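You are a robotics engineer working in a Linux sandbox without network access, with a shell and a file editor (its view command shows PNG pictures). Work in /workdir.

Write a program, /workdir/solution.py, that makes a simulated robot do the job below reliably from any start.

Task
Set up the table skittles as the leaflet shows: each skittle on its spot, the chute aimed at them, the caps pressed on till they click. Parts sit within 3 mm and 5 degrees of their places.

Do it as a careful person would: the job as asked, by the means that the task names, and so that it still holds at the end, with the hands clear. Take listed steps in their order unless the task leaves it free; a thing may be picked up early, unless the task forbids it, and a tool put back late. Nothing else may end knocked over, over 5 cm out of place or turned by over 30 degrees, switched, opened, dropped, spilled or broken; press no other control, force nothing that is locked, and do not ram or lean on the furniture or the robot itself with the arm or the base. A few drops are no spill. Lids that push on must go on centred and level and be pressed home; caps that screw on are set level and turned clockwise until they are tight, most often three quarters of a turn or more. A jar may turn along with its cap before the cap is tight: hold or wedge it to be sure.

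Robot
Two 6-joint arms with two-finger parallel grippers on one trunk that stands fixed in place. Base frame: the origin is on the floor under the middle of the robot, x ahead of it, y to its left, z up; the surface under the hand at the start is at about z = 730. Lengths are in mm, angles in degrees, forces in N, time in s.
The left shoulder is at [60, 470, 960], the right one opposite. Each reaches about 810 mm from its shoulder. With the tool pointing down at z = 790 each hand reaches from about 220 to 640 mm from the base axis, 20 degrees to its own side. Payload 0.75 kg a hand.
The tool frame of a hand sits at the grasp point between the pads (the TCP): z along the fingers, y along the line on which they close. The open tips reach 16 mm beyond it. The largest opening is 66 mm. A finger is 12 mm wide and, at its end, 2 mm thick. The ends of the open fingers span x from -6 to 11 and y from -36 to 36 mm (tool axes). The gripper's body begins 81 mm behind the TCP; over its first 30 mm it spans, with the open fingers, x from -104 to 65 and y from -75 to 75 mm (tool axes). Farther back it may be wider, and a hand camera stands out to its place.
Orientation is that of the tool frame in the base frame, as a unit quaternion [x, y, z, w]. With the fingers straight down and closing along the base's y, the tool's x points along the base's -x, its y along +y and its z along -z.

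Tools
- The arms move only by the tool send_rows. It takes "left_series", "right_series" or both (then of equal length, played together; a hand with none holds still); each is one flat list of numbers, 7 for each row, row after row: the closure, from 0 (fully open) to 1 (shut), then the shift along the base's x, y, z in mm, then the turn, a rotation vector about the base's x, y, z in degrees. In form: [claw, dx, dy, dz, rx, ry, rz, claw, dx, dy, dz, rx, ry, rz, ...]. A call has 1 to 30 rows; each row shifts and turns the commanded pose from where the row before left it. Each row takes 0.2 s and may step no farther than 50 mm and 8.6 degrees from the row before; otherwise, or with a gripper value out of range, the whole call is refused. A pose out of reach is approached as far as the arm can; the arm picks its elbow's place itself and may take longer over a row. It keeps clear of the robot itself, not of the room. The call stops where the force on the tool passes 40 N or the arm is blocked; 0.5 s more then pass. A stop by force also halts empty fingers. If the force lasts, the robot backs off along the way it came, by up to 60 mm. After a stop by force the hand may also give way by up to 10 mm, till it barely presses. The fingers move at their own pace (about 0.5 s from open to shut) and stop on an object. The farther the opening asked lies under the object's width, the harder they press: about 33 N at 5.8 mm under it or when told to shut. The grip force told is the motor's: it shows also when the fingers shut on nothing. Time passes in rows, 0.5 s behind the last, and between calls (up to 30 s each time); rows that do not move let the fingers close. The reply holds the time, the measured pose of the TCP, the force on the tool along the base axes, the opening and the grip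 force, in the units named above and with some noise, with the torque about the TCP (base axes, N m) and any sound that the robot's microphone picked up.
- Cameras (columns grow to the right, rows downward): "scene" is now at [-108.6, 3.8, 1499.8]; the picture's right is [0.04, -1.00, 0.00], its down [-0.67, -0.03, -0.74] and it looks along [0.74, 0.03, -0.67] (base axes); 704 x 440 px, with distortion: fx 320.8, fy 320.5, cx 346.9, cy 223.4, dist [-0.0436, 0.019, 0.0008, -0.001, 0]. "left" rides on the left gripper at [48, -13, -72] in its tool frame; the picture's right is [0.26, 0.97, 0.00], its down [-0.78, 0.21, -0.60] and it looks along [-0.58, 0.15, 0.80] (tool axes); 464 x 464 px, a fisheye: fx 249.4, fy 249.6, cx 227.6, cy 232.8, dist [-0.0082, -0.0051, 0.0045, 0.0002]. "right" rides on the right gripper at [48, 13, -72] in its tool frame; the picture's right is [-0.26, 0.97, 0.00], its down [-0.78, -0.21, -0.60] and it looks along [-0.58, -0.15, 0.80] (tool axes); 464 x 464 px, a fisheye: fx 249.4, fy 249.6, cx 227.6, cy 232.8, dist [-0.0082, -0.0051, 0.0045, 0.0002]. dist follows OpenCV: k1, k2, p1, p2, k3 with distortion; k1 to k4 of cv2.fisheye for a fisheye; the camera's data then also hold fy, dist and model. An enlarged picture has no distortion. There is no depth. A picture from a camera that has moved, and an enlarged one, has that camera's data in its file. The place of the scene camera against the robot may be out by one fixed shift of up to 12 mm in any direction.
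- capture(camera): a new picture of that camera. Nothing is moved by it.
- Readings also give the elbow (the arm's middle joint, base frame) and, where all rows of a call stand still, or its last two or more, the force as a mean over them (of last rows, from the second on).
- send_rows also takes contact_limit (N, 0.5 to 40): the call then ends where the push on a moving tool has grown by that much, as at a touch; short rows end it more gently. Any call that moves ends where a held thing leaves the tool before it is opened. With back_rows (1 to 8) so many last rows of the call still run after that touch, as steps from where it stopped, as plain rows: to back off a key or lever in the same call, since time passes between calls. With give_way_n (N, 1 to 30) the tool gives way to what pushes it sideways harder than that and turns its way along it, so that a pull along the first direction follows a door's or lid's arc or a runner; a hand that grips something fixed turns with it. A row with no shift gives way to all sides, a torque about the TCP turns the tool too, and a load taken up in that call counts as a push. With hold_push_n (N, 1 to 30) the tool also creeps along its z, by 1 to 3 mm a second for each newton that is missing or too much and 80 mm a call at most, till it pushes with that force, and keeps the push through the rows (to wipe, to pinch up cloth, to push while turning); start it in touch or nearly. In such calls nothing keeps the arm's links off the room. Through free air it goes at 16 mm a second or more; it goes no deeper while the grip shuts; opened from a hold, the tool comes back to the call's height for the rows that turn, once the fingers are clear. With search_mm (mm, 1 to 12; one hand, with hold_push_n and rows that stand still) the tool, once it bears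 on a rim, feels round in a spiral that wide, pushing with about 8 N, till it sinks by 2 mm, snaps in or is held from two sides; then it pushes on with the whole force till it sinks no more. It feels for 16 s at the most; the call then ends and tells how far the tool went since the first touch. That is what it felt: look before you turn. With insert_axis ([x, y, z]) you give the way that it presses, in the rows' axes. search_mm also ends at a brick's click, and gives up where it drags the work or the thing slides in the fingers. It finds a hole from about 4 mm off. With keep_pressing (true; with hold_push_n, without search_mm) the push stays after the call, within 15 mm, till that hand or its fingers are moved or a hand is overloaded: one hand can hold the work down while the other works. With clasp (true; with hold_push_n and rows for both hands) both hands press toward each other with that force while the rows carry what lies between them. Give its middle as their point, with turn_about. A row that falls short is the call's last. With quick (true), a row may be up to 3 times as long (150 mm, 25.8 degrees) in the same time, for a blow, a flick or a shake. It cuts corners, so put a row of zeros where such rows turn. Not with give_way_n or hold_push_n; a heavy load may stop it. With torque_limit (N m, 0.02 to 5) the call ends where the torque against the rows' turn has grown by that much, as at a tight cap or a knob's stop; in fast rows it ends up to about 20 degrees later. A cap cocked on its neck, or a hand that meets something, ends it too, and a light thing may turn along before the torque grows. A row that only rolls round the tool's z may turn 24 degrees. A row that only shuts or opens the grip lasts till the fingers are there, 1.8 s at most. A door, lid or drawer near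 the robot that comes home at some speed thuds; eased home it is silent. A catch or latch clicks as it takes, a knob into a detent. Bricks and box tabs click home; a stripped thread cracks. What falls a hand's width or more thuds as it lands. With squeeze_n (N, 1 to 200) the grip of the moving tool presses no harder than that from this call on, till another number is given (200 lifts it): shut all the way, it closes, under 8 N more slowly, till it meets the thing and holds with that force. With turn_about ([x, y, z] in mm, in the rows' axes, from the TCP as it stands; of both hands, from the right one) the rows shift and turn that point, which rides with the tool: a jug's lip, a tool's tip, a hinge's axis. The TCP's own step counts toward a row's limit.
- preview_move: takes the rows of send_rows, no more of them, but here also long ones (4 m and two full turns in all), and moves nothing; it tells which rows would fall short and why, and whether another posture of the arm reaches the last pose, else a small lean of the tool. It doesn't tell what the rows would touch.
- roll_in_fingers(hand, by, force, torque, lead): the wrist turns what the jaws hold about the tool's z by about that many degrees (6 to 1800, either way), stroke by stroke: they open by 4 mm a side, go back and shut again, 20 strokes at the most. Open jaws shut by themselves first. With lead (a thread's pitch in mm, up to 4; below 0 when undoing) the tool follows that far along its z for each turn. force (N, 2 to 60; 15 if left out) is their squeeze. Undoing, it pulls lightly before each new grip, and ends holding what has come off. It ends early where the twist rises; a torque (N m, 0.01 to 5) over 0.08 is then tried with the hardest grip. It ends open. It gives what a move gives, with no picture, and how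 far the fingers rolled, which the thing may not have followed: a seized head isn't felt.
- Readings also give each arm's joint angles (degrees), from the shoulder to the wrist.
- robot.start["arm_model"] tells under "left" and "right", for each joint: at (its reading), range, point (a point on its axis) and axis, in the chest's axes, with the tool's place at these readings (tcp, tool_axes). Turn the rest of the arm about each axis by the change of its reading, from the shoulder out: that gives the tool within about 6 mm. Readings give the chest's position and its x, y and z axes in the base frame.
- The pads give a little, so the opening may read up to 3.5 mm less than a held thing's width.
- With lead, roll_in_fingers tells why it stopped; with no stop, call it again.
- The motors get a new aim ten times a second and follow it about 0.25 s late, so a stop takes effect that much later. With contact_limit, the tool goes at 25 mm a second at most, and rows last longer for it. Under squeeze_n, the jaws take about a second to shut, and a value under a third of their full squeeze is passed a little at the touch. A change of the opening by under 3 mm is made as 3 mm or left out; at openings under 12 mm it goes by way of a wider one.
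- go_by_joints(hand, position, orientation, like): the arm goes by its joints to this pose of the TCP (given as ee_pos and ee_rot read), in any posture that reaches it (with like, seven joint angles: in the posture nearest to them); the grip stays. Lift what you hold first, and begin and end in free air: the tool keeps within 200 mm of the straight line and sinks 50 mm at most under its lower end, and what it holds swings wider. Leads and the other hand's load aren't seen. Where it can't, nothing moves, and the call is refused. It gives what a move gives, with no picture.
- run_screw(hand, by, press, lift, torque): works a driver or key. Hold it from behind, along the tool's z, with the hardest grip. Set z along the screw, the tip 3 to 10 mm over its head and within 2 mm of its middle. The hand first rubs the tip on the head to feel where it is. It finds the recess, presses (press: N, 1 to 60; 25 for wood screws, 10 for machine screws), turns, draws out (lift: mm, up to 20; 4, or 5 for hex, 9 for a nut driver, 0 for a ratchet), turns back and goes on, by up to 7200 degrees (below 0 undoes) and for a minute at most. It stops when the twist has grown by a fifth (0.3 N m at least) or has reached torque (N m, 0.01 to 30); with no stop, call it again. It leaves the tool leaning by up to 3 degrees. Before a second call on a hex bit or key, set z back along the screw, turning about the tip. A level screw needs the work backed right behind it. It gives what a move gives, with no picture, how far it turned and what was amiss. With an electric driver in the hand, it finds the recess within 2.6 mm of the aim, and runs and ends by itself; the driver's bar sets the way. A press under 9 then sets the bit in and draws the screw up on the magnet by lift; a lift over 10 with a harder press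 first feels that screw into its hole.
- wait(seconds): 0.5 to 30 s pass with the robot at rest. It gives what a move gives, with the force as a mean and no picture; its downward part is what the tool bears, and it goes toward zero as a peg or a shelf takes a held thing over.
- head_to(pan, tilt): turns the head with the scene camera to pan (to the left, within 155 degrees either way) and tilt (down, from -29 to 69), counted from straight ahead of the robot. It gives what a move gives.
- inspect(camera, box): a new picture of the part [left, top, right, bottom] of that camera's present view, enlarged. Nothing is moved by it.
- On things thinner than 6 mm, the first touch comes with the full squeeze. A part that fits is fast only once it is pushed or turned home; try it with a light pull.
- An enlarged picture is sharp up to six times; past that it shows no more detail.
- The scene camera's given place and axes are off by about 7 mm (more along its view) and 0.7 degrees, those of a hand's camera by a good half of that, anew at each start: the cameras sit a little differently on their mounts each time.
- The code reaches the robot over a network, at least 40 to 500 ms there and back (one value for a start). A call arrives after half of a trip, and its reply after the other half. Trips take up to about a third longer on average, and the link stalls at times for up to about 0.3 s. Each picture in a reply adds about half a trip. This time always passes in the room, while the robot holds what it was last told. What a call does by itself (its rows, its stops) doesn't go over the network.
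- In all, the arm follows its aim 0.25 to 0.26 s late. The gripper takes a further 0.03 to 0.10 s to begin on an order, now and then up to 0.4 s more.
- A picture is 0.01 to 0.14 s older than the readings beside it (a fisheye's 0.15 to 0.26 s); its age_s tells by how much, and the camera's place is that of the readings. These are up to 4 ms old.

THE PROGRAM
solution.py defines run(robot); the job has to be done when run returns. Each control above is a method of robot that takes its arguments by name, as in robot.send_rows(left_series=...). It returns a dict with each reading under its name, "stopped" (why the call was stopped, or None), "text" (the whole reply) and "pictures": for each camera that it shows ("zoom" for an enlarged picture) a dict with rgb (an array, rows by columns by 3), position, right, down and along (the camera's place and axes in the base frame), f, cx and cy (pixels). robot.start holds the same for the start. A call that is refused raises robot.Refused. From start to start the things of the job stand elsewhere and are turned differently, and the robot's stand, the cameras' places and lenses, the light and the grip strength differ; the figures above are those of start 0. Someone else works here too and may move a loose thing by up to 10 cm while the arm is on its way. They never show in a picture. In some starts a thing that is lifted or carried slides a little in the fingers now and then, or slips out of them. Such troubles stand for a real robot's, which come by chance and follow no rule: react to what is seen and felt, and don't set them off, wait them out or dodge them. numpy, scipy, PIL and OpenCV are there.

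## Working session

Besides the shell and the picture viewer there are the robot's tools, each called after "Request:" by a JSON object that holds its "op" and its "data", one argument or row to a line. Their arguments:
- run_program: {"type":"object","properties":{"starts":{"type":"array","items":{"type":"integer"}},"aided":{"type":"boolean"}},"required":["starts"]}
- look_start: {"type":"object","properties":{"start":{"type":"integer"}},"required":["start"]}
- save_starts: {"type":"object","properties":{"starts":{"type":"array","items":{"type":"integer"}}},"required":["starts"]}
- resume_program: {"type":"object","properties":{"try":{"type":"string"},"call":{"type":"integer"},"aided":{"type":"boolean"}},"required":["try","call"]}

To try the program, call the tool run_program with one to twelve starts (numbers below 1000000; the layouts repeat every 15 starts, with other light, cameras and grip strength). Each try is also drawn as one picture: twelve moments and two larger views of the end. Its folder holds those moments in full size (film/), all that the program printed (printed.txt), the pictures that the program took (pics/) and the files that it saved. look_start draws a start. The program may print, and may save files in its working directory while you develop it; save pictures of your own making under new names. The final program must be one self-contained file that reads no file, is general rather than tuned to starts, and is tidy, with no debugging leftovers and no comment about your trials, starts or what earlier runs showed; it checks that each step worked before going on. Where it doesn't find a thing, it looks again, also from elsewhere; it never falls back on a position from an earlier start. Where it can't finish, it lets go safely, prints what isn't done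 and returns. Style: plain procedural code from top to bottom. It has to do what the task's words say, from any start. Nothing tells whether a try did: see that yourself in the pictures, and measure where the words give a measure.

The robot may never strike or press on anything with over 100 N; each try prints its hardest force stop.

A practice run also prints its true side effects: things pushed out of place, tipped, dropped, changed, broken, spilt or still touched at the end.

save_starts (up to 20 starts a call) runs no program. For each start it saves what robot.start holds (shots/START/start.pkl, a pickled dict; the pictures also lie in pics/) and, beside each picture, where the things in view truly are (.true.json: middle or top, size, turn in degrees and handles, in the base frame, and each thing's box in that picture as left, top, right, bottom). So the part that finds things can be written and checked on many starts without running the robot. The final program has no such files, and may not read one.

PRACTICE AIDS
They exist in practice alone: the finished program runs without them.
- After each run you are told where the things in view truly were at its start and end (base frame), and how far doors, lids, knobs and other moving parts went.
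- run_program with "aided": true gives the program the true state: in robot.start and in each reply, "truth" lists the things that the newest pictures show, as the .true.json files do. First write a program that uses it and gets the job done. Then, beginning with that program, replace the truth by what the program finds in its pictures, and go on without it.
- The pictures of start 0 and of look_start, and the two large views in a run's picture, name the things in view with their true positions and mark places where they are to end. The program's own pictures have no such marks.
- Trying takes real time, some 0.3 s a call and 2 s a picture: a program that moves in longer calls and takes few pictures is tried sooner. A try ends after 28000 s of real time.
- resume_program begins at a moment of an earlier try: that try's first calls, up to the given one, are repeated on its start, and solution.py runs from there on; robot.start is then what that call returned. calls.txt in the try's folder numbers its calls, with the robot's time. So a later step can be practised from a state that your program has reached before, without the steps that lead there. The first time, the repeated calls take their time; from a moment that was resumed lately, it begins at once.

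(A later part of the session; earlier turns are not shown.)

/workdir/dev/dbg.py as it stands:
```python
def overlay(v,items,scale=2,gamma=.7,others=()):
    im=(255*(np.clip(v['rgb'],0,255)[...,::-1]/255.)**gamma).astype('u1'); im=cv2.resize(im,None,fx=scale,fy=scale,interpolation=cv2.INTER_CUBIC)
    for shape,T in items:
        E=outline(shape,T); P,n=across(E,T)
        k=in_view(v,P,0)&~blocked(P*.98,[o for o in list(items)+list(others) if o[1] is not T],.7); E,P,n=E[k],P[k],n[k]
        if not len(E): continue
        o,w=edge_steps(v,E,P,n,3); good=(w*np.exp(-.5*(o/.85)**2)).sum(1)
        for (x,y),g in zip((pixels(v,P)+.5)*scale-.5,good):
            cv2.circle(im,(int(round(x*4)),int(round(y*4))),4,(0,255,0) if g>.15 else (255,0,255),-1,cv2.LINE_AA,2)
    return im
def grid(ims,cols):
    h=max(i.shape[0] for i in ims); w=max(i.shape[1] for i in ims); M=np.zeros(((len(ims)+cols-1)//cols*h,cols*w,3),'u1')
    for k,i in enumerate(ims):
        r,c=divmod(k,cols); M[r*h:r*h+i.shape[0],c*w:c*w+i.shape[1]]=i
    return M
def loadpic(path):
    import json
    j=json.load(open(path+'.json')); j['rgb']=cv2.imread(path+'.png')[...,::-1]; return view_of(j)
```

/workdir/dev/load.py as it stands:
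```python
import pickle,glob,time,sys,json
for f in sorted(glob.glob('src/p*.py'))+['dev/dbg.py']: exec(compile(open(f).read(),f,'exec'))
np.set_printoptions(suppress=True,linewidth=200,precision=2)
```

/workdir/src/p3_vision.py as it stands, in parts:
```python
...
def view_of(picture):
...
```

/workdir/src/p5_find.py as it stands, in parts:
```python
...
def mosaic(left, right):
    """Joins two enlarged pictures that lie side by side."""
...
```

Request:
{"op": "run_program", "data": {
  "starts": [0,1,2,3,4,5,6,7,8,9,10,11],
  "aided": true
}}

```text
start 0: the program ran to its end; ended at 5 s after 6 calls; force stops 0; side effects: none; picture: runs/010_start0/film.png
truly, at the start (base frame, mm): skittle board middle [525.0, -70.0, 759.0], turned -90.0 degrees; side rail middle [656.0, 55.0, 745.0], turned -92.0 degrees; side rail middle [663.0, -181.0, 745.0], turned -92.0 degrees; green back board middle [778.0, -389.0, 755.0], turned 44.0 degrees; red chute middle [733.0, 377.0, 762.0], turned 153.0 degrees; pale skittle middle [514.0, 222.0, 766.0], turned 55.0 degrees; pale skittle middle [459.0, 215.0, 766.0], turned 146.0 degrees; pale skittle middle [463.0, 317.0, 766.0], turned 124.0 degrees; pale skittle middle [585.0, 218.0, 766.0], turned -116.0 degrees; red skittle middle [638.0, 224.0, 766.0], turned -178.0 degrees; pale skittle middle [509.0, 290.0, 766.0], turned -72.0 degrees; pale skittle middle [362.0, 203.0, 766.0], turned 10.0 degrees; pale skittle middle [393.0, 139.0, 766.0], turned -105.0 degrees; pale skittle middle [287.0, 284.0, 766.0], turned -173.0 degrees; cream ball middle [518.0, -337.0, 744.0], turned -151.0 degrees; cream ball middle [366.0, -224.0, 744.0], turned -175.0 degrees
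truly, at the end (base frame, mm): skittle board middle [525.0, -70.0, 759.0], turned -90.0 degrees; side rail middle [656.0, 55.0, 745.0], turned -92.0 degrees; side rail middle [663.0, -181.0, 745.0], turned -92.0 degrees; green back board middle [778.0, -389.0, 755.0], turned 44.0 degrees; red chute middle [733.0, 377.0, 762.0], turned 153.0 degrees; pale skittle middle [514.0, 222.0, 766.0], turned 55.0 degrees; pale skittle middle [459.0, 215.0, 766.0], turned 146.0 degrees; pale skittle middle [463.0, 317.0, 766.0], turned 124.0 degrees; pale skittle middle [585.0, 218.0, 766.0], turned -116.0 degrees; red skittle middle [638.0, 224.0, 766.0], turned -178.0 degrees; pale skittle middle [509.0, 290.0, 766.0], turned -72.0 degrees; pale skittle middle [362.0, 203.0, 766.0], turned 10.0 degrees; pale skittle middle [393.0, 139.0, 766.0], turned -105.0 degrees; pale skittle middle [287.0, 284.0, 766.0], turned -173.0 degrees; cream ball middle [518.0, -337.0, 744.0], turned -151.0 degrees; cream ball middle [366.0, -224.0, 744.0], turned -175.0 degrees

start 1: the program ran to its end; ended at 6 s after 6 calls; force stops 0; side effects: none; picture: runs/010_start1/film.png
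truly, at the start (base frame, mm): skittle board middle [521.0, -71.0, 759.0], turned -91.0 degrees; side rail middle [656.0, 72.0, 745.0], turned -84.0 degrees; side rail middle [659.0, -217.0, 745.0], turned 83.0 degrees; green back board middle [668.0, -497.0, 755.0], turned -93.0 degrees; red chute middle [656.0, 291.0, 762.0], turned -82.0 degrees; pale skittle middle [397.0, 201.0, 766.0], turned 0.0 degrees; pale skittle middle [442.0, 197.0, 766.0], turned -118.0 degrees; pale skittle middle [504.0, 181.0, 766.0], turned -83.0 degrees; pale skittle middle [605.0, 187.0, 766.0], turned -126.0 degrees; red skittle middle [522.0, 243.0, 766.0], turned -104.0 degrees; pale skittle middle [491.0, 325.0, 766.0], turned 83.0 degrees; pale skittle middle [342.0, 95.0, 766.0], turned -107.0 degrees; pale skittle middle [548.0, 304.0, 766.0], turned -109.0 degrees; pale skittle middle [468.0, 253.0, 766.0], turned -17.0 degrees; cream ball middle [469.0, -443.0, 744.0], turned -122.0 degrees; cream ball middle [545.0, -519.0, 744.0], turned 85.0 degrees
truly, at the end (base frame, mm): skittle board middle [521.0, -71.0, 759.0], turned -91.0 degrees; side rail middle [656.0, 72.0, 745.0], turned -84.0 degrees; side rail middle [659.0, -217.0, 745.0], turned 83.0 degrees; green back board middle [668.0, -497.0, 755.0], turned -93.0 degrees; red chute middle [656.0, 291.0, 762.0], turned -82.0 degrees; pale skittle middle [397.0, 201.0, 766.0], turned 0.0 degrees; pale skittle middle [442.0, 197.0, 766.0], turned -118.0 degrees; pale skittle middle [504.0, 181.0, 766.0], turned -83.0 degrees; pale skittle middle [605.0, 187.0, 766.0], turned -126.0 degrees; red skittle middle [522.0, 243.0, 766.0], turned -104.0 degrees; pale skittle middle [491.0, 325.0, 766.0], turned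 83.0 degrees; pale skittle middle [342.0, 95.0, 766.0], turned -107.0 degrees; pale skittle middle [548.0, 304.0, 766.0], turned -109.0 degrees; pale skittle middle [468.0, 253.0, 766.0], turned -17.0 degrees; cream ball middle [469.0, -443.0, 744.0], turned -122.0 degrees; cream ball middle [545.0, -519.0, 744.0], turned 85.0 degrees

start 2: the program ran to its end; ended at 6 s after 6 calls; force stops 0; side effects: none; picture: runs/010_start2/film.png
truly, at the start (base frame, mm): skittle board middle [430.0, -71.0, 759.0], turned 78.0 degrees; side rail middle [628.0, -46.0, 745.0], turned -72.0 degrees; side rail middle [771.0, -410.0, 745.0], turned -105.0 degrees; green back board middle [650.0, -314.0, 755.0], turned 83.0 degrees; red chute middle [679.0, 330.0, 762.0], turned -58.0 degrees; pale skittle middle [488.0, 191.0, 766.0], turned 98.0 degrees; pale skittle middle [545.0, 304.0, 766.0], turned -14.0 degrees; pale skittle middle [462.0, 422.0, 766.0], turned 17.0 degrees; pale skittle middle [659.0, 174.0, 766.0], turned -60.0 degrees; red skittle middle [593.0, 231.0, 766.0], turned -10.0 degrees; pale skittle middle [539.0, 254.0, 766.0], turned -164.0 degrees; pale skittle middle [403.0, 230.0, 766.0], turned -103.0 degrees; pale skittle middle [318.0, 253.0, 766.0], turned 33.0 degrees; pale skittle middle [456.0, 244.0, 766.0], turned -131.0 degrees; cream ball middle [542.0, -542.0, 744.0], turned 120.0 degrees; cream ball middle [490.0, -520.0, 744.0], turned 113.0 degrees
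truly, at the end (base frame, mm): skittle board middle [430.0, -71.0, 759.0], turned 78.0 degrees; side rail middle [628.0, -46.0, 745.0], turned -72.0 degrees; side rail middle [771.0, -410.0, 745.0], turned -105.0 degrees; green back board middle [650.0, -314.0, 755.0], turned 83.0 degrees; red chute middle [679.0, 330.0, 762.0], turned -58.0 degrees; pale skittle middle [488.0, 191.0, 766.0], turned 98.0 degrees; pale skittle middle [545.0, 304.0, 766.0], turned -14.0 degrees; pale skittle middle [462.0, 422.0, 766.0], turned 17.0 degrees; pale skittle middle [659.0, 174.0, 766.0], turned -60.0 degrees; red skittle middle [593.0, 231.0, 766.0], turned -10.0 degrees; pale skittle middle [539.0, 254.0, 766.0], turned -164.0 degrees; pale skittle middle [403.0, 230.0, 766.0], turned -103.0 degrees; pale skittle middle [318.0, 253.0, 766.0], turned 33.0 degrees; pale skittle middle [456.0, 244.0, 766.0], turned -131.0 degrees; cream ball middle [542.0, -542.0, 744.0], turned 120.0 degrees; cream ball middle [490.0, -520.0, 744.0], turned 113.0 degrees

start 3: the program ran to its end; ended at 6 s after 6 calls; force stops 0; side effects: none; picture: runs/010_start3/film.png
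truly, at the start (base frame, mm): skittle board middle [531.0, -76.0, 759.0], turned -90.0 degrees; side rail middle [739.0, 317.0, 745.0], turned -67.0 degrees; side rail middle [677.0, -202.0, 745.0], turned -91.0 degrees; green back board middle [713.0, -519.0, 755.0], turned -34.0 degrees; red chute middle [621.0, 342.0, 762.0], turned -96.0 degrees; pale skittle middle [622.0, 214.0, 766.0], turned -59.0 degrees; pale skittle middle [463.0, 182.0, 766.0], turned -97.0 degrees; pale skittle middle [507.0, 345.0, 766.0], turned -66.0 degrees; pale skittle middle [508.0, 244.0, 766.0], turned -116.0 degrees; red skittle middle [515.0, 291.0, 766.0], turned -102.0 degrees; pale skittle middle [537.0, 191.0, 766.0], turned -83.0 degrees; pale skittle middle [300.0, 19.0, 766.0], turned 89.0 degrees; pale skittle middle [323.0, 168.0, 766.0], turned 72.0 degrees; pale skittle middle [387.0, 192.0, 766.0], turned -62.0 degrees; cream ball middle [393.0, -215.0, 744.0], turned 101.0 degrees; cream ball middle [771.0, -396.0, 744.0], turned 130.0 degrees
truly, at the end (base frame, mm): skittle board middle [531.0, -76.0, 759.0], turned -90.0 degrees; side rail middle [739.0, 317.0, 745.0], turned -67.0 degrees; side rail middle [677.0, -202.0, 745.0], turned -91.0 degrees; green back board middle [713.0, -519.0, 755.0], turned -34.0 degrees; red chute middle [621.0, 342.0, 762.0], turned -96.0 degrees; pale skittle middle [622.0, 214.0, 766.0], turned -59.0 degrees; pale skittle middle [463.0, 182.0, 766.0], turned -97.0 degrees; pale skittle middle [507.0, 345.0, 766.0], turned -66.0 degrees; pale skittle middle [508.0, 244.0, 766.0], turned -116.0 degrees; red skittle middle [515.0, 291.0, 766.0], turned -102.0 degrees; pale skittle middle [537.0, 191.0, 766.0], turned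 -83.0 degrees; pale skittle middle [300.0, 19.0, 766.0], turned 89.0 degrees; pale skittle middle [323.0, 168.0, 766.0], turned 72.0 degrees; pale skittle middle [387.0, 192.0, 766.0], turned -62.0 degrees; cream ball middle [393.0, -215.0, 744.0], turned 101.0 degrees; cream ball middle [771.0, -396.0, 744.0], turned 130.0 degrees

start 4: the program ran to its end; ended at 6 s after 6 calls; force stops 0; side effects: none; picture: runs/010_start4/film.png
truly, at the start (base frame, mm): skittle board middle [518.0, -70.0, 759.0], turned -90.0 degrees; side rail middle [648.0, 66.0, 745.0], turned -93.0 degrees; side rail middle [650.0, -231.0, 745.0], turned -95.0 degrees; green back board middle [485.0, -526.0, 755.0], turned -30.0 degrees; red chute middle [732.0, 378.0, 762.0], turned -132.0 degrees; pale skittle middle [501.0, 195.0, 766.0], turned -82.0 degrees; pale skittle middle [578.0, 284.0, 766.0], turned -88.0 degrees; pale skittle middle [390.0, 302.0, 766.0], turned 163.0 degrees; pale skittle middle [594.0, 201.0, 766.0], turned -85.0 degrees; red skittle middle [676.0, 256.0, 766.0], turned 44.0 degrees; pale skittle middle [591.0, 397.0, 766.0], turned 177.0 degrees; pale skittle middle [372.0, 136.0, 766.0], turned 178.0 degrees; pale skittle middle [378.0, 193.0, 766.0], turned 160.0 degrees; pale skittle middle [330.0, 261.0, 766.0], turned 126.0 degrees; cream ball middle [294.0, -181.0, 744.0], turned 113.0 degrees; cream ball middle [663.0, -438.0, 744.0], turned -84.0 degrees
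truly, at the end (base frame, mm): skittle board middle [518.0, -70.0, 759.0], turned -90.0 degrees; side rail middle [648.0, 66.0, 745.0], turned -93.0 degrees; side rail middle [650.0, -231.0, 745.0], turned -95.0 degrees; green back board middle [485.0, -526.0, 755.0], turned -30.0 degrees; red chute middle [732.0, 378.0, 762.0], turned -132.0 degrees; pale skittle middle [501.0, 195.0, 766.0], turned -82.0 degrees; pale skittle middle [578.0, 284.0, 766.0], turned -88.0 degrees; pale skittle middle [390.0, 302.0, 766.0], turned 163.0 degrees; pale skittle middle [594.0, 201.0, 766.0], turned -85.0 degrees; red skittle middle [676.0, 256.0, 766.0], turned 44.0 degrees; pale skittle middle [591.0, 397.0, 766.0], turned 177.0 degrees; pale skittle middle [372.0, 136.0, 766.0], turned 178.0 degrees; pale skittle middle [378.0, 193.0, 766.0], turned 160.0 degrees; pale skittle middle [330.0, 261.0, 766.0], turned 126.0 degrees; cream ball middle [294.0, -181.0, 744.0], turned 113.0 degrees; cream ball middle [663.0, -438.0, 744.0], turned -84.0 degrees

start 5: the program ran to its end; ended at 5 s after 6 calls; force stops 0; side effects: none; picture: runs/010_start5/film.png
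truly, at the start (base frame, mm): skittle board middle [393.0, -99.0, 759.0], turned 90.0 degrees; side rail middle [542.0, 37.0, 745.0], turned -100.0 degrees; side rail middle [640.0, -76.0, 745.0], turned 88.0 degrees; green back board middle [702.0, -473.0, 755.0], turned -49.0 degrees; red chute middle [634.0, 299.0, 762.0], turned -86.0 degrees; pale skittle middle [638.0, 169.0, 766.0], turned -95.0 degrees; pale skittle middle [428.0, 245.0, 766.0], turned -114.0 degrees; pale skittle middle [480.0, 419.0, 766.0], turned -115.0 degrees; pale skittle middle [625.0, 98.0, 766.0], turned -123.0 degrees; red skittle middle [527.0, 259.0, 766.0], turned 17.0 degrees; pale skittle middle [495.0, 352.0, 766.0], turned 179.0 degrees; pale skittle middle [368.0, 163.0, 766.0], turned -2.0 degrees; pale skittle middle [298.0, 272.0, 766.0], turned 22.0 degrees; pale skittle middle [493.0, 212.0, 766.0], turned 89.0 degrees; cream ball middle [483.0, -401.0, 744.0], turned 163.0 degrees; cream ball middle [691.0, -340.0, 744.0], turned -4.0 degrees
truly, at the end (base frame, mm): skittle board middle [393.0, -99.0, 759.0], turned 90.0 degrees; side rail middle [542.0, 37.0, 745.0], turned -100.0 degrees; side rail middle [640.0, -76.0, 745.0], turned 88.0 degrees; green back board middle [702.0, -473.0, 755.0], turned -49.0 degrees; red chute middle [634.0, 299.0, 762.0], turned -86.0 degrees; pale skittle middle [638.0, 169.0, 766.0], turned -95.0 degrees; pale skittle middle [428.0, 245.0, 766.0], turned -114.0 degrees; pale skittle middle [480.0, 419.0, 766.0], turned -115.0 degrees; pale skittle middle [625.0, 98.0, 766.0], turned -123.0 degrees; red skittle middle [527.0, 259.0, 766.0], turned 17.0 degrees; pale skittle middle [495.0, 352.0, 766.0], turned 179.0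 degrees; pale skittle middle [368.0, 163.0, 766.0], turned -2.0 degrees; pale skittle middle [298.0, 272.0, 766.0], turned 22.0 degrees; pale skittle middle [493.0, 212.0, 766.0], turned 89.0 degrees; cream ball middle [483.0, -401.0, 744.0], turned 163.0 degrees; cream ball middle [691.0, -340.0, 744.0], turned -4.0 degrees

start 6: the program ran to its end; ended at 6 s after 6 calls; force stops 0; side effects: none; picture: runs/010_start6/film.png
truly, at the start (base frame, mm): skittle board middle [419.0, -85.0, 759.0], turned -71.0 degrees; side rail middle [649.0, 60.0, 745.0], turned -94.0 degrees; side rail middle [650.0, -192.0, 745.0], turned -80.0 degrees; green back board middle [386.0, -461.0, 755.0], turned -122.0 degrees; red chute middle [720.0, 282.0, 762.0], turned -17.0 degrees; pale skittle middle [400.0, 189.0, 766.0], turned -118.0 degrees; pale skittle middle [508.0, 215.0, 766.0], turned -72.0 degrees; pale skittle middle [550.0, 342.0, 766.0], turned -63.0 degrees; pale skittle middle [500.0, 261.0, 766.0], turned 91.0 degrees; red skittle middle [593.0, 213.0, 766.0], turned -75.0 degrees; pale skittle middle [590.0, 288.0, 766.0], turned 179.0 degrees; pale skittle middle [442.0, 252.0, 766.0], turned -86.0 degrees; pale skittle middle [380.0, 262.0, 766.0], turned -21.0 degrees; pale skittle middle [306.0, 394.0, 766.0], turned -156.0 degrees; cream ball middle [467.0, -526.0, 744.0], turned 152.0 degrees; cream ball middle [746.0, -407.0, 744.0], turned -167.0 degrees
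truly, at the end (base frame, mm): skittle board middle [419.0, -85.0, 759.0], turned -71.0 degrees; side rail middle [649.0, 60.0, 745.0], turned -94.0 degrees; side rail middle [650.0, -192.0, 745.0], turned -80.0 degrees; green back board middle [386.0, -461.0, 755.0], turned -122.0 degrees; red chute middle [720.0, 282.0, 762.0], turned -17.0 degrees; pale skittle middle [400.0, 189.0, 766.0], turned -118.0 degrees; pale skittle middle [508.0, 215.0, 766.0], turned -72.0 degrees; pale skittle middle [550.0, 342.0, 766.0], turned -63.0 degrees; pale skittle middle [500.0, 261.0, 766.0], turned 91.0 degrees; red skittle middle [593.0, 213.0, 766.0], turned -75.0 degrees; pale skittle middle [590.0, 288.0, 766.0], turned 179.0 degrees; pale skittle middle [442.0, 252.0, 766.0], turned -86.0 degrees; pale skittle middle [380.0, 262.0, 766.0], turned -21.0 degrees; pale skittle middle [306.0, 394.0, 766.0], turned -156.0 degrees; cream ball middle [467.0, -526.0, 744.0], turned 152.0 degrees; cream ball middle [746.0, -407.0, 744.0], turned -167.0 degrees

start 7: the program ran to its end; ended at 5 s after 6 calls; force stops 0; side effects: none; picture: runs/010_start7/film.png
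truly, at the start (base frame, mm): skittle board middle [489.0, -78.0, 759.0], turned -87.0 degrees; side rail middle [631.0, 38.0, 745.0], turned -88.0 degrees; side rail middle [663.0, -206.0, 745.0], turned -93.0 degrees; green back board middle [687.0, -423.0, 755.0], turned 89.0 degrees; red chute middle [680.0, 277.0, 762.0], turned -145.0 degrees; pale skittle middle [503.0, 242.0, 766.0], turned 88.0 degrees; pale skittle middle [502.0, 312.0, 766.0], turned 158.0 degrees; pale skittle middle [440.0, 387.0, 766.0], turned 63.0 degrees; pale skittle middle [572.0, 197.0, 766.0], turned 166.0 degrees; red skittle middle [647.0, 185.0, 766.0], turned -98.0 degrees; pale skittle middle [566.0, 349.0, 766.0], turned -147.0 degrees; pale skittle middle [322.0, 89.0, 766.0], turned -119.0 degrees; pale skittle middle [298.0, 204.0, 766.0], turned -152.0 degrees; pale skittle middle [447.0, 204.0, 766.0], turned -3.0 degrees; cream ball middle [625.0, -365.0, 744.0], turned -81.0 degrees; cream ball middle [383.0, -392.0, 744.0], turned 3.0 degrees
truly, at the end (base frame, mm): skittle board middle [489.0, -78.0, 759.0], turned -87.0 degrees; side rail middle [631.0, 38.0, 745.0], turned -88.0 degrees; side rail middle [663.0, -206.0, 745.0], turned -93.0 degrees; green back board middle [687.0, -423.0, 755.0], turned 89.0 degrees; red chute middle [680.0, 277.0, 762.0], turned -145.0 degrees; pale skittle middle [503.0, 242.0, 766.0], turned 88.0 degrees; pale skittle middle [502.0, 312.0, 766.0], turned 158.0 degrees; pale skittle middle [440.0, 387.0, 766.0], turned 63.0 degrees; pale skittle middle [572.0, 197.0, 766.0], turned 166.0 degrees; red skittle middle [647.0, 185.0, 766.0], turned -98.0 degrees; pale skittle middle [566.0, 349.0, 766.0], turned -147.0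 degrees; pale skittle middle [322.0, 89.0, 766.0], turned -119.0 degrees; pale skittle middle [298.0, 204.0, 766.0], turned -152.0 degrees; pale skittle middle [447.0, 204.0, 766.0], turned -3.0 degrees; cream ball middle [625.0, -365.0, 744.0], turned -81.0 degrees; cream ball middle [383.0, -392.0, 744.0], turned 3.0 degrees

start 8: the program ran to its end; ended at 5 s after 6 calls; force stops 0; side effects: none; picture: runs/010_start8/film.png
truly, at the start (base frame, mm): skittle board middle [472.0, -100.0, 759.0], turned -89.0 degrees; side rail middle [654.0, 80.0, 745.0], turned -79.0 degrees; side rail middle [652.0, -147.0, 745.0], turned -90.0 degrees; green back board middle [715.0, -359.0, 755.0], turned -151.0 degrees; red chute middle [658.0, 365.0, 762.0], turned -140.0 degrees; pale skittle middle [393.0, 170.0, 766.0], turned -119.0 degrees; pale skittle middle [453.0, 269.0, 766.0], turned -32.0 degrees; pale skittle middle [357.0, 342.0, 766.0], turned -98.0 degrees; pale skittle middle [596.0, 234.0, 766.0], turned -88.0 degrees; red skittle middle [507.0, 247.0, 766.0], turned 146.0 degrees; pale skittle middle [477.0, 345.0, 766.0], turned 90.0 degrees; pale skittle middle [435.0, 177.0, 766.0], turned -178.0 degrees; pale skittle middle [380.0, 226.0, 766.0], turned 36.0 degrees; pale skittle middle [370.0, 390.0, 766.0], turned -50.0 degrees; cream ball middle [659.0, -484.0, 744.0], turned 136.0 degrees; cream ball middle [438.0, -433.0, 744.0], turned 171.0 degrees
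truly, at the end (base frame, mm): skittle board middle [472.0, -100.0, 759.0], turned -89.0 degrees; side rail middle [654.0, 80.0, 745.0], turned -79.0 degrees; side rail middle [652.0, -147.0, 745.0], turned -90.0 degrees; green back board middle [715.0, -359.0, 755.0], turned -151.0 degrees; red chute middle [658.0, 365.0, 762.0], turned -140.0 degrees; pale skittle middle [393.0, 170.0, 766.0], turned -119.0 degrees; pale skittle middle [453.0, 269.0, 766.0], turned -32.0 degrees; pale skittle middle [357.0, 342.0, 766.0], turned -98.0 degrees; pale skittle middle [596.0, 234.0, 766.0], turned -88.0 degrees; red skittle middle [507.0, 247.0, 766.0], turned 146.0 degrees; pale skittle middle [477.0, 345.0, 766.0], turned 90.0 degrees; pale skittle middle [435.0, 177.0, 766.0], turned -178.0 degrees; pale skittle middle [380.0, 226.0, 766.0], turned 36.0 degrees; pale skittle middle [370.0, 390.0, 766.0], turned -50.0 degrees; cream ball middle [659.0, -484.0, 744.0], turned 136.0 degrees; cream ball middle [438.0, -433.0, 744.0], turned 171.0 degrees

start 9: the program ran to its end; ended at 5 s after 6 calls; force stops 0; side effects: none; picture: runs/010_start9/film.png
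truly, at the start (base frame, mm): skittle board middle [523.0, -71.0, 759.0], turned -88.0 degrees; side rail middle [661.0, 55.0, 745.0], turned -90.0 degrees; side rail middle [666.0, -226.0, 745.0], turned -86.0 degrees; green back board middle [279.0, -387.0, 755.0], turned -96.0 degrees; red chute middle [749.0, 365.0, 762.0], turned -36.0 degrees; pale skittle middle [436.0, 213.0, 766.0], turned -83.0 degrees; pale skittle middle [498.0, 213.0, 766.0], turned -179.0 degrees; pale skittle middle [516.0, 303.0, 766.0], turned -140.0 degrees; pale skittle middle [564.0, 222.0, 766.0], turned 9.0 degrees; red skittle middle [637.0, 213.0, 766.0], turned 23.0 degrees; pale skittle middle [606.0, 326.0, 766.0], turned -25.0 degrees; pale skittle middle [298.0, 94.0, 766.0], turned -90.0 degrees; pale skittle middle [321.0, 267.0, 766.0], turned -93.0 degrees; pale skittle middle [306.0, 186.0, 766.0], turned -74.0 degrees; cream ball middle [658.0, -372.0, 744.0], turned -89.0 degrees; cream ball middle [692.0, -428.0, 744.0], turned -120.0 degrees
truly, at the end (base frame, mm): skittle board middle [523.0, -71.0, 759.0], turned -88.0 degrees; side rail middle [661.0, 55.0, 745.0], turned -90.0 degrees; side rail middle [666.0, -226.0, 745.0], turned -86.0 degrees; green back board middle [279.0, -387.0, 755.0], turned -96.0 degrees; red chute middle [749.0, 365.0, 762.0], turned -36.0 degrees; pale skittle middle [436.0, 213.0, 766.0], turned -83.0 degrees; pale skittle middle [498.0, 213.0, 766.0], turned -179.0 degrees; pale skittle middle [516.0, 303.0, 766.0], turned -140.0 degrees; pale skittle middle [564.0, 222.0, 766.0], turned 9.0 degrees; red skittle middle [637.0, 213.0, 766.0], turned 23.0 degrees; pale skittle middle [606.0, 326.0, 766.0], turned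 -25.0 degrees; pale skittle middle [298.0, 94.0, 766.0], turned -90.0 degrees; pale skittle middle [321.0, 267.0, 766.0], turned -93.0 degrees; pale skittle middle [306.0, 186.0, 766.0], turned -74.0 degrees; cream ball middle [658.0, -372.0, 744.0], turned -89.0 degrees; cream ball middle [692.0, -428.0, 744.0], turned -120.0 degrees

start 10: the program ran to its end; ended at 6 s after 6 calls; force stops 0; side effects: none; picture: runs/010_start10/film.png
truly, at the start (base frame, mm): skittle board middle [410.0, -90.0, 759.0], turned -102.0 degrees; side rail middle [599.0, 63.0, 745.0], turned -98.0 degrees; side rail middle [658.0, -187.0, 745.0], turned -85.0 degrees; green back board middle [735.0, -424.0, 755.0], turned 37.0 degrees; red chute middle [749.0, 352.0, 762.0], turned -84.0 degrees; pale skittle middle [515.0, 187.0, 766.0], turned -104.0 degrees; pale skittle middle [610.0, 322.0, 766.0], turned -165.0 degrees; pale skittle middle [515.0, 361.0, 766.0], turned 117.0 degrees; pale skittle middle [662.0, 163.0, 766.0], turned -41.0 degrees; red skittle middle [488.0, 233.0, 766.0], turned -36.0 degrees; pale skittle middle [656.0, 370.0, 766.0], turned -18.0 degrees; pale skittle middle [366.0, 202.0, 766.0], turned 24.0 degrees; pale skittle middle [408.0, 282.0, 766.0], turned 100.0 degrees; pale skittle middle [561.0, 403.0, 766.0], turned -91.0 degrees; cream ball middle [518.0, -446.0, 744.0], turned 77.0 degrees; cream ball middle [304.0, -459.0, 744.0], turned 150.0 degrees
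truly, at the end (base frame, mm): skittle board middle [410.0, -90.0, 759.0], turned -102.0 degrees; side rail middle [599.0, 63.0, 745.0], turned -98.0 degrees; side rail middle [658.0, -187.0, 745.0], turned -85.0 degrees; green back board middle [735.0, -424.0, 755.0], turned 37.0 degrees; red chute middle [749.0, 352.0, 762.0], turned -84.0 degrees; pale skittle middle [515.0, 187.0, 766.0], turned -104.0 degrees; pale skittle middle [610.0, 322.0, 766.0], turned -165.0 degrees; pale skittle middle [515.0, 361.0, 766.0], turned 117.0 degrees; pale skittle middle [662.0, 163.0, 766.0], turned -41.0 degrees; red skittle middle [488.0, 233.0, 766.0], turned -36.0 degrees; pale skittle middle [656.0, 370.0, 766.0], turned -18.0 degrees; pale skittle middle [366.0, 202.0, 766.0], turned 24.0 degrees; pale skittle middle [408.0, 282.0, 766.0], turned 100.0 degrees; pale skittle middle [561.0, 403.0, 766.0], turned -91.0 degrees; cream ball middle [518.0, -446.0, 744.0], turned 77.0 degrees; cream ball middle [304.0, -459.0, 744.0], turned 150.0 degrees

start 11: the program ran to its end; ended at 6 s after 6 calls; force stops 0; side effects: none; picture: runs/010_start11/film.png
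truly, at the start (base frame, mm): skittle board middle [523.0, -63.0, 759.0], turned -91.0 degrees; side rail middle [660.0, 55.0, 745.0], turned -90.0 degrees; side rail middle [660.0, -195.0, 745.0], turned -90.0 degrees; green back board middle [710.0, -374.0, 755.0], turned 178.0 degrees; red chute middle [724.0, 261.0, 762.0], turned -61.0 degrees; pale skittle middle [581.0, 226.0, 766.0], turned -105.0 degrees; pale skittle middle [500.0, 188.0, 766.0], turned -96.0 degrees; pale skittle middle [441.0, 379.0, 766.0], turned -114.0 degrees; pale skittle middle [529.0, 298.0, 766.0], turned -114.0 degrees; red skittle middle [632.0, 334.0, 766.0], turned -147.0 degrees; pale skittle middle [537.0, 372.0, 766.0], turned -71.0 degrees; pale skittle middle [363.0, 172.0, 766.0], turned 77.0 degrees; pale skittle middle [421.0, 256.0, 766.0], turned -37.0 degrees; pale skittle middle [433.0, 334.0, 766.0], turned 164.0 degrees; cream ball middle [333.0, -131.0, 744.0], turned 65.0 degrees; cream ball middle [726.0, -314.0, 744.0], turned -88.0 degrees
truly, at the end (base frame, mm): skittle board middle [523.0, -63.0, 759.0], turned -91.0 degrees; side rail middle [660.0, 55.0, 745.0], turned -90.0 degrees; side rail middle [660.0, -195.0, 745.0], turned -90.0 degrees; green back board middle [710.0, -374.0, 755.0], turned 178.0 degrees; red chute middle [724.0, 261.0, 762.0], turned -61.0 degrees; pale skittle middle [581.0, 226.0, 766.0], turned -105.0 degrees; pale skittle middle [500.0, 188.0, 766.0], turned -96.0 degrees; pale skittle middle [441.0, 379.0, 766.0], turned -114.0 degrees; pale skittle middle [529.0, 298.0, 766.0], turned -114.0 degrees; red skittle middle [632.0, 334.0, 766.0], turned -147.0 degrees; pale skittle middle [537.0, 372.0, 766.0],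 turned -71.0 degrees; pale skittle middle [363.0, 172.0, 766.0], turned 77.0 degrees; pale skittle middle [421.0, 256.0, 766.0], turned -37.0 degrees; pale skittle middle [433.0, 334.0, 766.0], turned 164.0 degrees; cream ball middle [333.0, -131.0, 744.0], turned 65.0 degrees; cream ball middle [726.0, -314.0, 744.0], turned -88.0 degrees
```

Request:
{"op": "run_program", "data": {
  "starts": [12,13,14],
  "aided": true
}}

```text
start 12: the program ran to its end; ended at 8 s after 6 calls; force stops 0; side effects: none; picture: runs/011_start12/film.png
truly, at the start (base frame, mm): skittle board middle [415.0, -60.0, 759.0], turned -92.0 degrees; side rail middle [629.0, 91.0, 745.0], turned -95.0 degrees; side rail middle [567.0, -157.0, 745.0], turned -104.0 degrees; green back board middle [394.0, -490.0, 755.0], turned 3.0 degrees; red chute middle [678.0, 298.0, 762.0], turned 63.0 degrees; pale skittle middle [576.0, 142.0, 766.0], turned 106.0 degrees; pale skittle middle [343.0, 237.0, 766.0], turned -78.0 degrees; pale skittle middle [507.0, 307.0, 766.0], turned -89.0 degrees; pale skittle middle [549.0, 200.0, 766.0], turned -88.0 degrees; red skittle middle [503.0, 221.0, 766.0], turned -106.0 degrees; pale skittle middle [576.0, 276.0, 766.0], turned -107.0 degrees; pale skittle middle [443.0, 205.0, 766.0], turned -102.0 degrees; pale skittle middle [460.0, 262.0, 766.0], turned -14.0 degrees; pale skittle middle [293.0, 207.0, 766.0], turned -38.0 degrees; cream ball middle [749.0, -458.0, 744.0], turned -177.0 degrees; cream ball middle [573.0, -501.0, 744.0], turned -135.0 degrees
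truly, at the end (base frame, mm): skittle board middle [415.0, -60.0, 759.0], turned -92.0 degrees; side rail middle [629.0, 91.0, 745.0], turned -95.0 degrees; side rail middle [567.0, -157.0, 745.0], turned -104.0 degrees; green back board middle [394.0, -490.0, 755.0], turned 3.0 degrees; red chute middle [678.0, 298.0, 762.0], turned 63.0 degrees; pale skittle middle [576.0, 142.0, 766.0], turned 106.0 degrees; pale skittle middle [343.0, 237.0, 766.0], turned -78.0 degrees; pale skittle middle [507.0, 307.0, 766.0], turned -89.0 degrees; pale skittle middle [549.0, 200.0, 766.0], turned -88.0 degrees; red skittle middle [503.0, 221.0, 766.0], turned -106.0 degrees; pale skittle middle [576.0, 276.0, 766.0], turned -107.0 degrees; pale skittle middle [443.0, 205.0, 766.0], turned -102.0 degrees; pale skittle middle [460.0, 262.0, 766.0], turned -14.0 degrees; pale skittle middle [293.0, 207.0, 766.0], turned -38.0 degrees; cream ball middle [749.0, -458.0, 744.0], turned -177.0 degrees; cream ball middle [573.0, -501.0, 744.0], turned -135.0 degrees

start 13: the program ran to its end; ended at 8 s after 6 calls; force stops 0; side effects: none; picture: runs/011_start13/film.png
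truly, at the start (base frame, mm): skittle board middle [516.0, -86.0, 759.0], turned -91.0 degrees; side rail middle [657.0, 75.0, 745.0], turned -90.0 degrees; side rail middle [665.0, -195.0, 745.0], turned -94.0 degrees; green back board middle [756.0, -376.0, 755.0], turned -157.0 degrees; red chute middle [706.0, 307.0, 762.0], turned 62.0 degrees; pale skittle middle [403.0, 215.0, 766.0], turned -7.0 degrees; pale skittle middle [482.0, 253.0, 766.0], turned -143.0 degrees; pale skittle middle [504.0, 341.0, 766.0], turned -115.0 degrees; pale skittle middle [575.0, 199.0, 766.0], turned -115.0 degrees; red skittle middle [557.0, 243.0, 766.0], turned 95.0 degrees; pale skittle middle [604.0, 245.0, 766.0], turned -100.0 degrees; pale skittle middle [369.0, 49.0, 766.0], turned -77.0 degrees; pale skittle middle [286.0, 225.0, 766.0], turned -156.0 degrees; pale skittle middle [411.0, 261.0, 766.0], turned -29.0 degrees; cream ball middle [503.0, -441.0, 744.0], turned -65.0 degrees; cream ball middle [328.0, -320.0, 744.0], turned -148.0 degrees
truly, at the end (base frame, mm): skittle board middle [516.0, -86.0, 759.0], turned -91.0 degrees; side rail middle [657.0, 75.0, 745.0], turned -90.0 degrees; side rail middle [665.0, -195.0, 745.0], turned -94.0 degrees; green back board middle [756.0, -376.0, 755.0], turned -157.0 degrees; red chute middle [706.0, 307.0, 762.0], turned 62.0 degrees; pale skittle middle [403.0, 215.0, 766.0], turned -7.0 degrees; pale skittle middle [482.0, 253.0, 766.0], turned -143.0 degrees; pale skittle middle [504.0, 341.0, 766.0], turned -115.0 degrees; pale skittle middle [575.0, 199.0, 766.0], turned -115.0 degrees; red skittle middle [557.0, 243.0, 766.0], turned 95.0 degrees; pale skittle middle [604.0, 245.0, 766.0], turned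 -100.0 degrees; pale skittle middle [369.0, 49.0, 766.0], turned -77.0 degrees; pale skittle middle [286.0, 225.0, 766.0], turned -156.0 degrees; pale skittle middle [411.0, 261.0, 766.0], turned -29.0 degrees; cream ball middle [503.0, -441.0, 744.0], turned -65.0 degrees; cream ball middle [328.0, -320.0, 744.0], turned -148.0 degrees

start 14: the program ran to its end; ended at 7 s after 6 calls; force stops 0; side effects: none; picture: runs/011_start14/film.png
truly, at the start (base frame, mm): skittle board middle [525.0, -70.0, 759.0], turned -90.0 degrees; side rail middle [660.0, 55.0, 745.0], turned -90.0 degrees; side rail middle [657.0, -199.0, 745.0], turned -92.0 degrees; green back board middle [740.0, -443.0, 755.0], turned 124.0 degrees; red chute middle [698.0, 300.0, 762.0], turned -2.0 degrees; pale skittle middle [522.0, 179.0, 766.0], turned -97.0 degrees; pale skittle middle [489.0, 285.0, 766.0], turned -106.0 degrees; pale skittle middle [442.0, 342.0, 766.0], turned 40.0 degrees; pale skittle middle [529.0, 233.0, 766.0], turned -90.0 degrees; red skittle middle [643.0, 219.0, 766.0], turned 84.0 degrees; pale skittle middle [577.0, 234.0, 766.0], turned 147.0 degrees; pale skittle middle [401.0, 33.0, 766.0], turned -132.0 degrees; pale skittle middle [322.0, 225.0, 766.0], turned -175.0 degrees; pale skittle middle [535.0, 295.0, 766.0], turned 2.0 degrees; cream ball middle [356.0, -225.0, 744.0], turned -113.0 degrees; cream ball middle [485.0, -362.0, 744.0], turned 9.0 degrees
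truly, at the end (base frame, mm): skittle board middle [525.0, -70.0, 759.0], turned -90.0 degrees; side rail middle [660.0, 55.0, 745.0], turned -90.0 degrees; side rail middle [657.0, -199.0, 745.0], turned -92.0 degrees; green back board middle [740.0, -443.0, 755.0], turned 124.0 degrees; red chute middle [698.0, 300.0, 762.0], turned -2.0 degrees; pale skittle middle [522.0, 179.0, 766.0], turned -97.0 degrees; pale skittle middle [489.0, 285.0, 766.0], turned -106.0 degrees; pale skittle middle [442.0, 342.0, 766.0], turned 40.0 degrees; pale skittle middle [529.0, 233.0, 766.0], turned -90.0 degrees; red skittle middle [643.0, 219.0, 766.0], turned 84.0 degrees; pale skittle middle [577.0, 234.0, 766.0], turned 147.0 degrees; pale skittle middle [401.0, 33.0, 766.0], turned -132.0 degrees; pale skittle middle [322.0, 225.0, 766.0], turned -175.0 degrees; pale skittle middle [535.0, 295.0, 766.0], turned 2.0 degrees; cream ball middle [356.0, -225.0, 744.0], turned -113.0 degrees; cream ball middle [485.0, -362.0, 744.0], turned 9.0 degrees
```

```bash
cd /workdir
cat > dev/sv.py <<'E'
def survey_data(s):
    L=pickle.load(open(glob.glob(f'runs/01[01]_start{s}/log.pkl')[0],'rb')); t=[view_of(p) for p in L['tiles']]
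    return mosaic(*t),L['truth']
E
python - <<'E'
exec(open('dev/load.py').read()); exec(open('dev/sv.py').read())
ims=[]
for s in range(12):
    v,t=survey_data(s); print(s,v['rgb'].shape,v['f'],len(t) if t else None)
    ims.append(cv2.resize(v['rgb'][...,::-1].astype('u1'),None,fx=.62,fy=.62,interpolation=cv2.INTER_AREA))
cv2.imwrite('v/a.png',grid(ims[1:11],2))
print(t[:2] if isinstance(t,list) else str(t)[:600])
E
```

```text
0 (442, 1294, 3) 804.2 16
1 (442, 1295, 3) 805.9 16
2 (442, 1300, 3) 811.0 16
3 (442, 1297, 3) 807.3 16
4 (442, 1300, 3) 810.9 16
5 (442, 1298, 3) 810.1 16
6 (442, 1297, 3) 809.0 16
7 (442, 1293, 3) 803.2 16
8 (442, 1299, 3) 809.0 16
9 (442, 1298, 3) 807.9 16
10 (442, 1296, 3) 805.5 16
11 (442, 1294, 3) 804.6 16
[{'name': 'skittle board', 'centre': [523.0, -63.0, 759.0], 'size': [440.0, 190.0, 58.0], 'yaw': -91.0, 'tilt': 0, 'foot_top_z': [730.0, 788.0]}, {'name': 'side rail', 'centre': [660.0, 55.0, 745.0], 'size': [212.0, 18.0, 30.0], 'yaw': -90.0, 'tilt': 0, 'foot_top_z': [730.0, 760.0]}]
```

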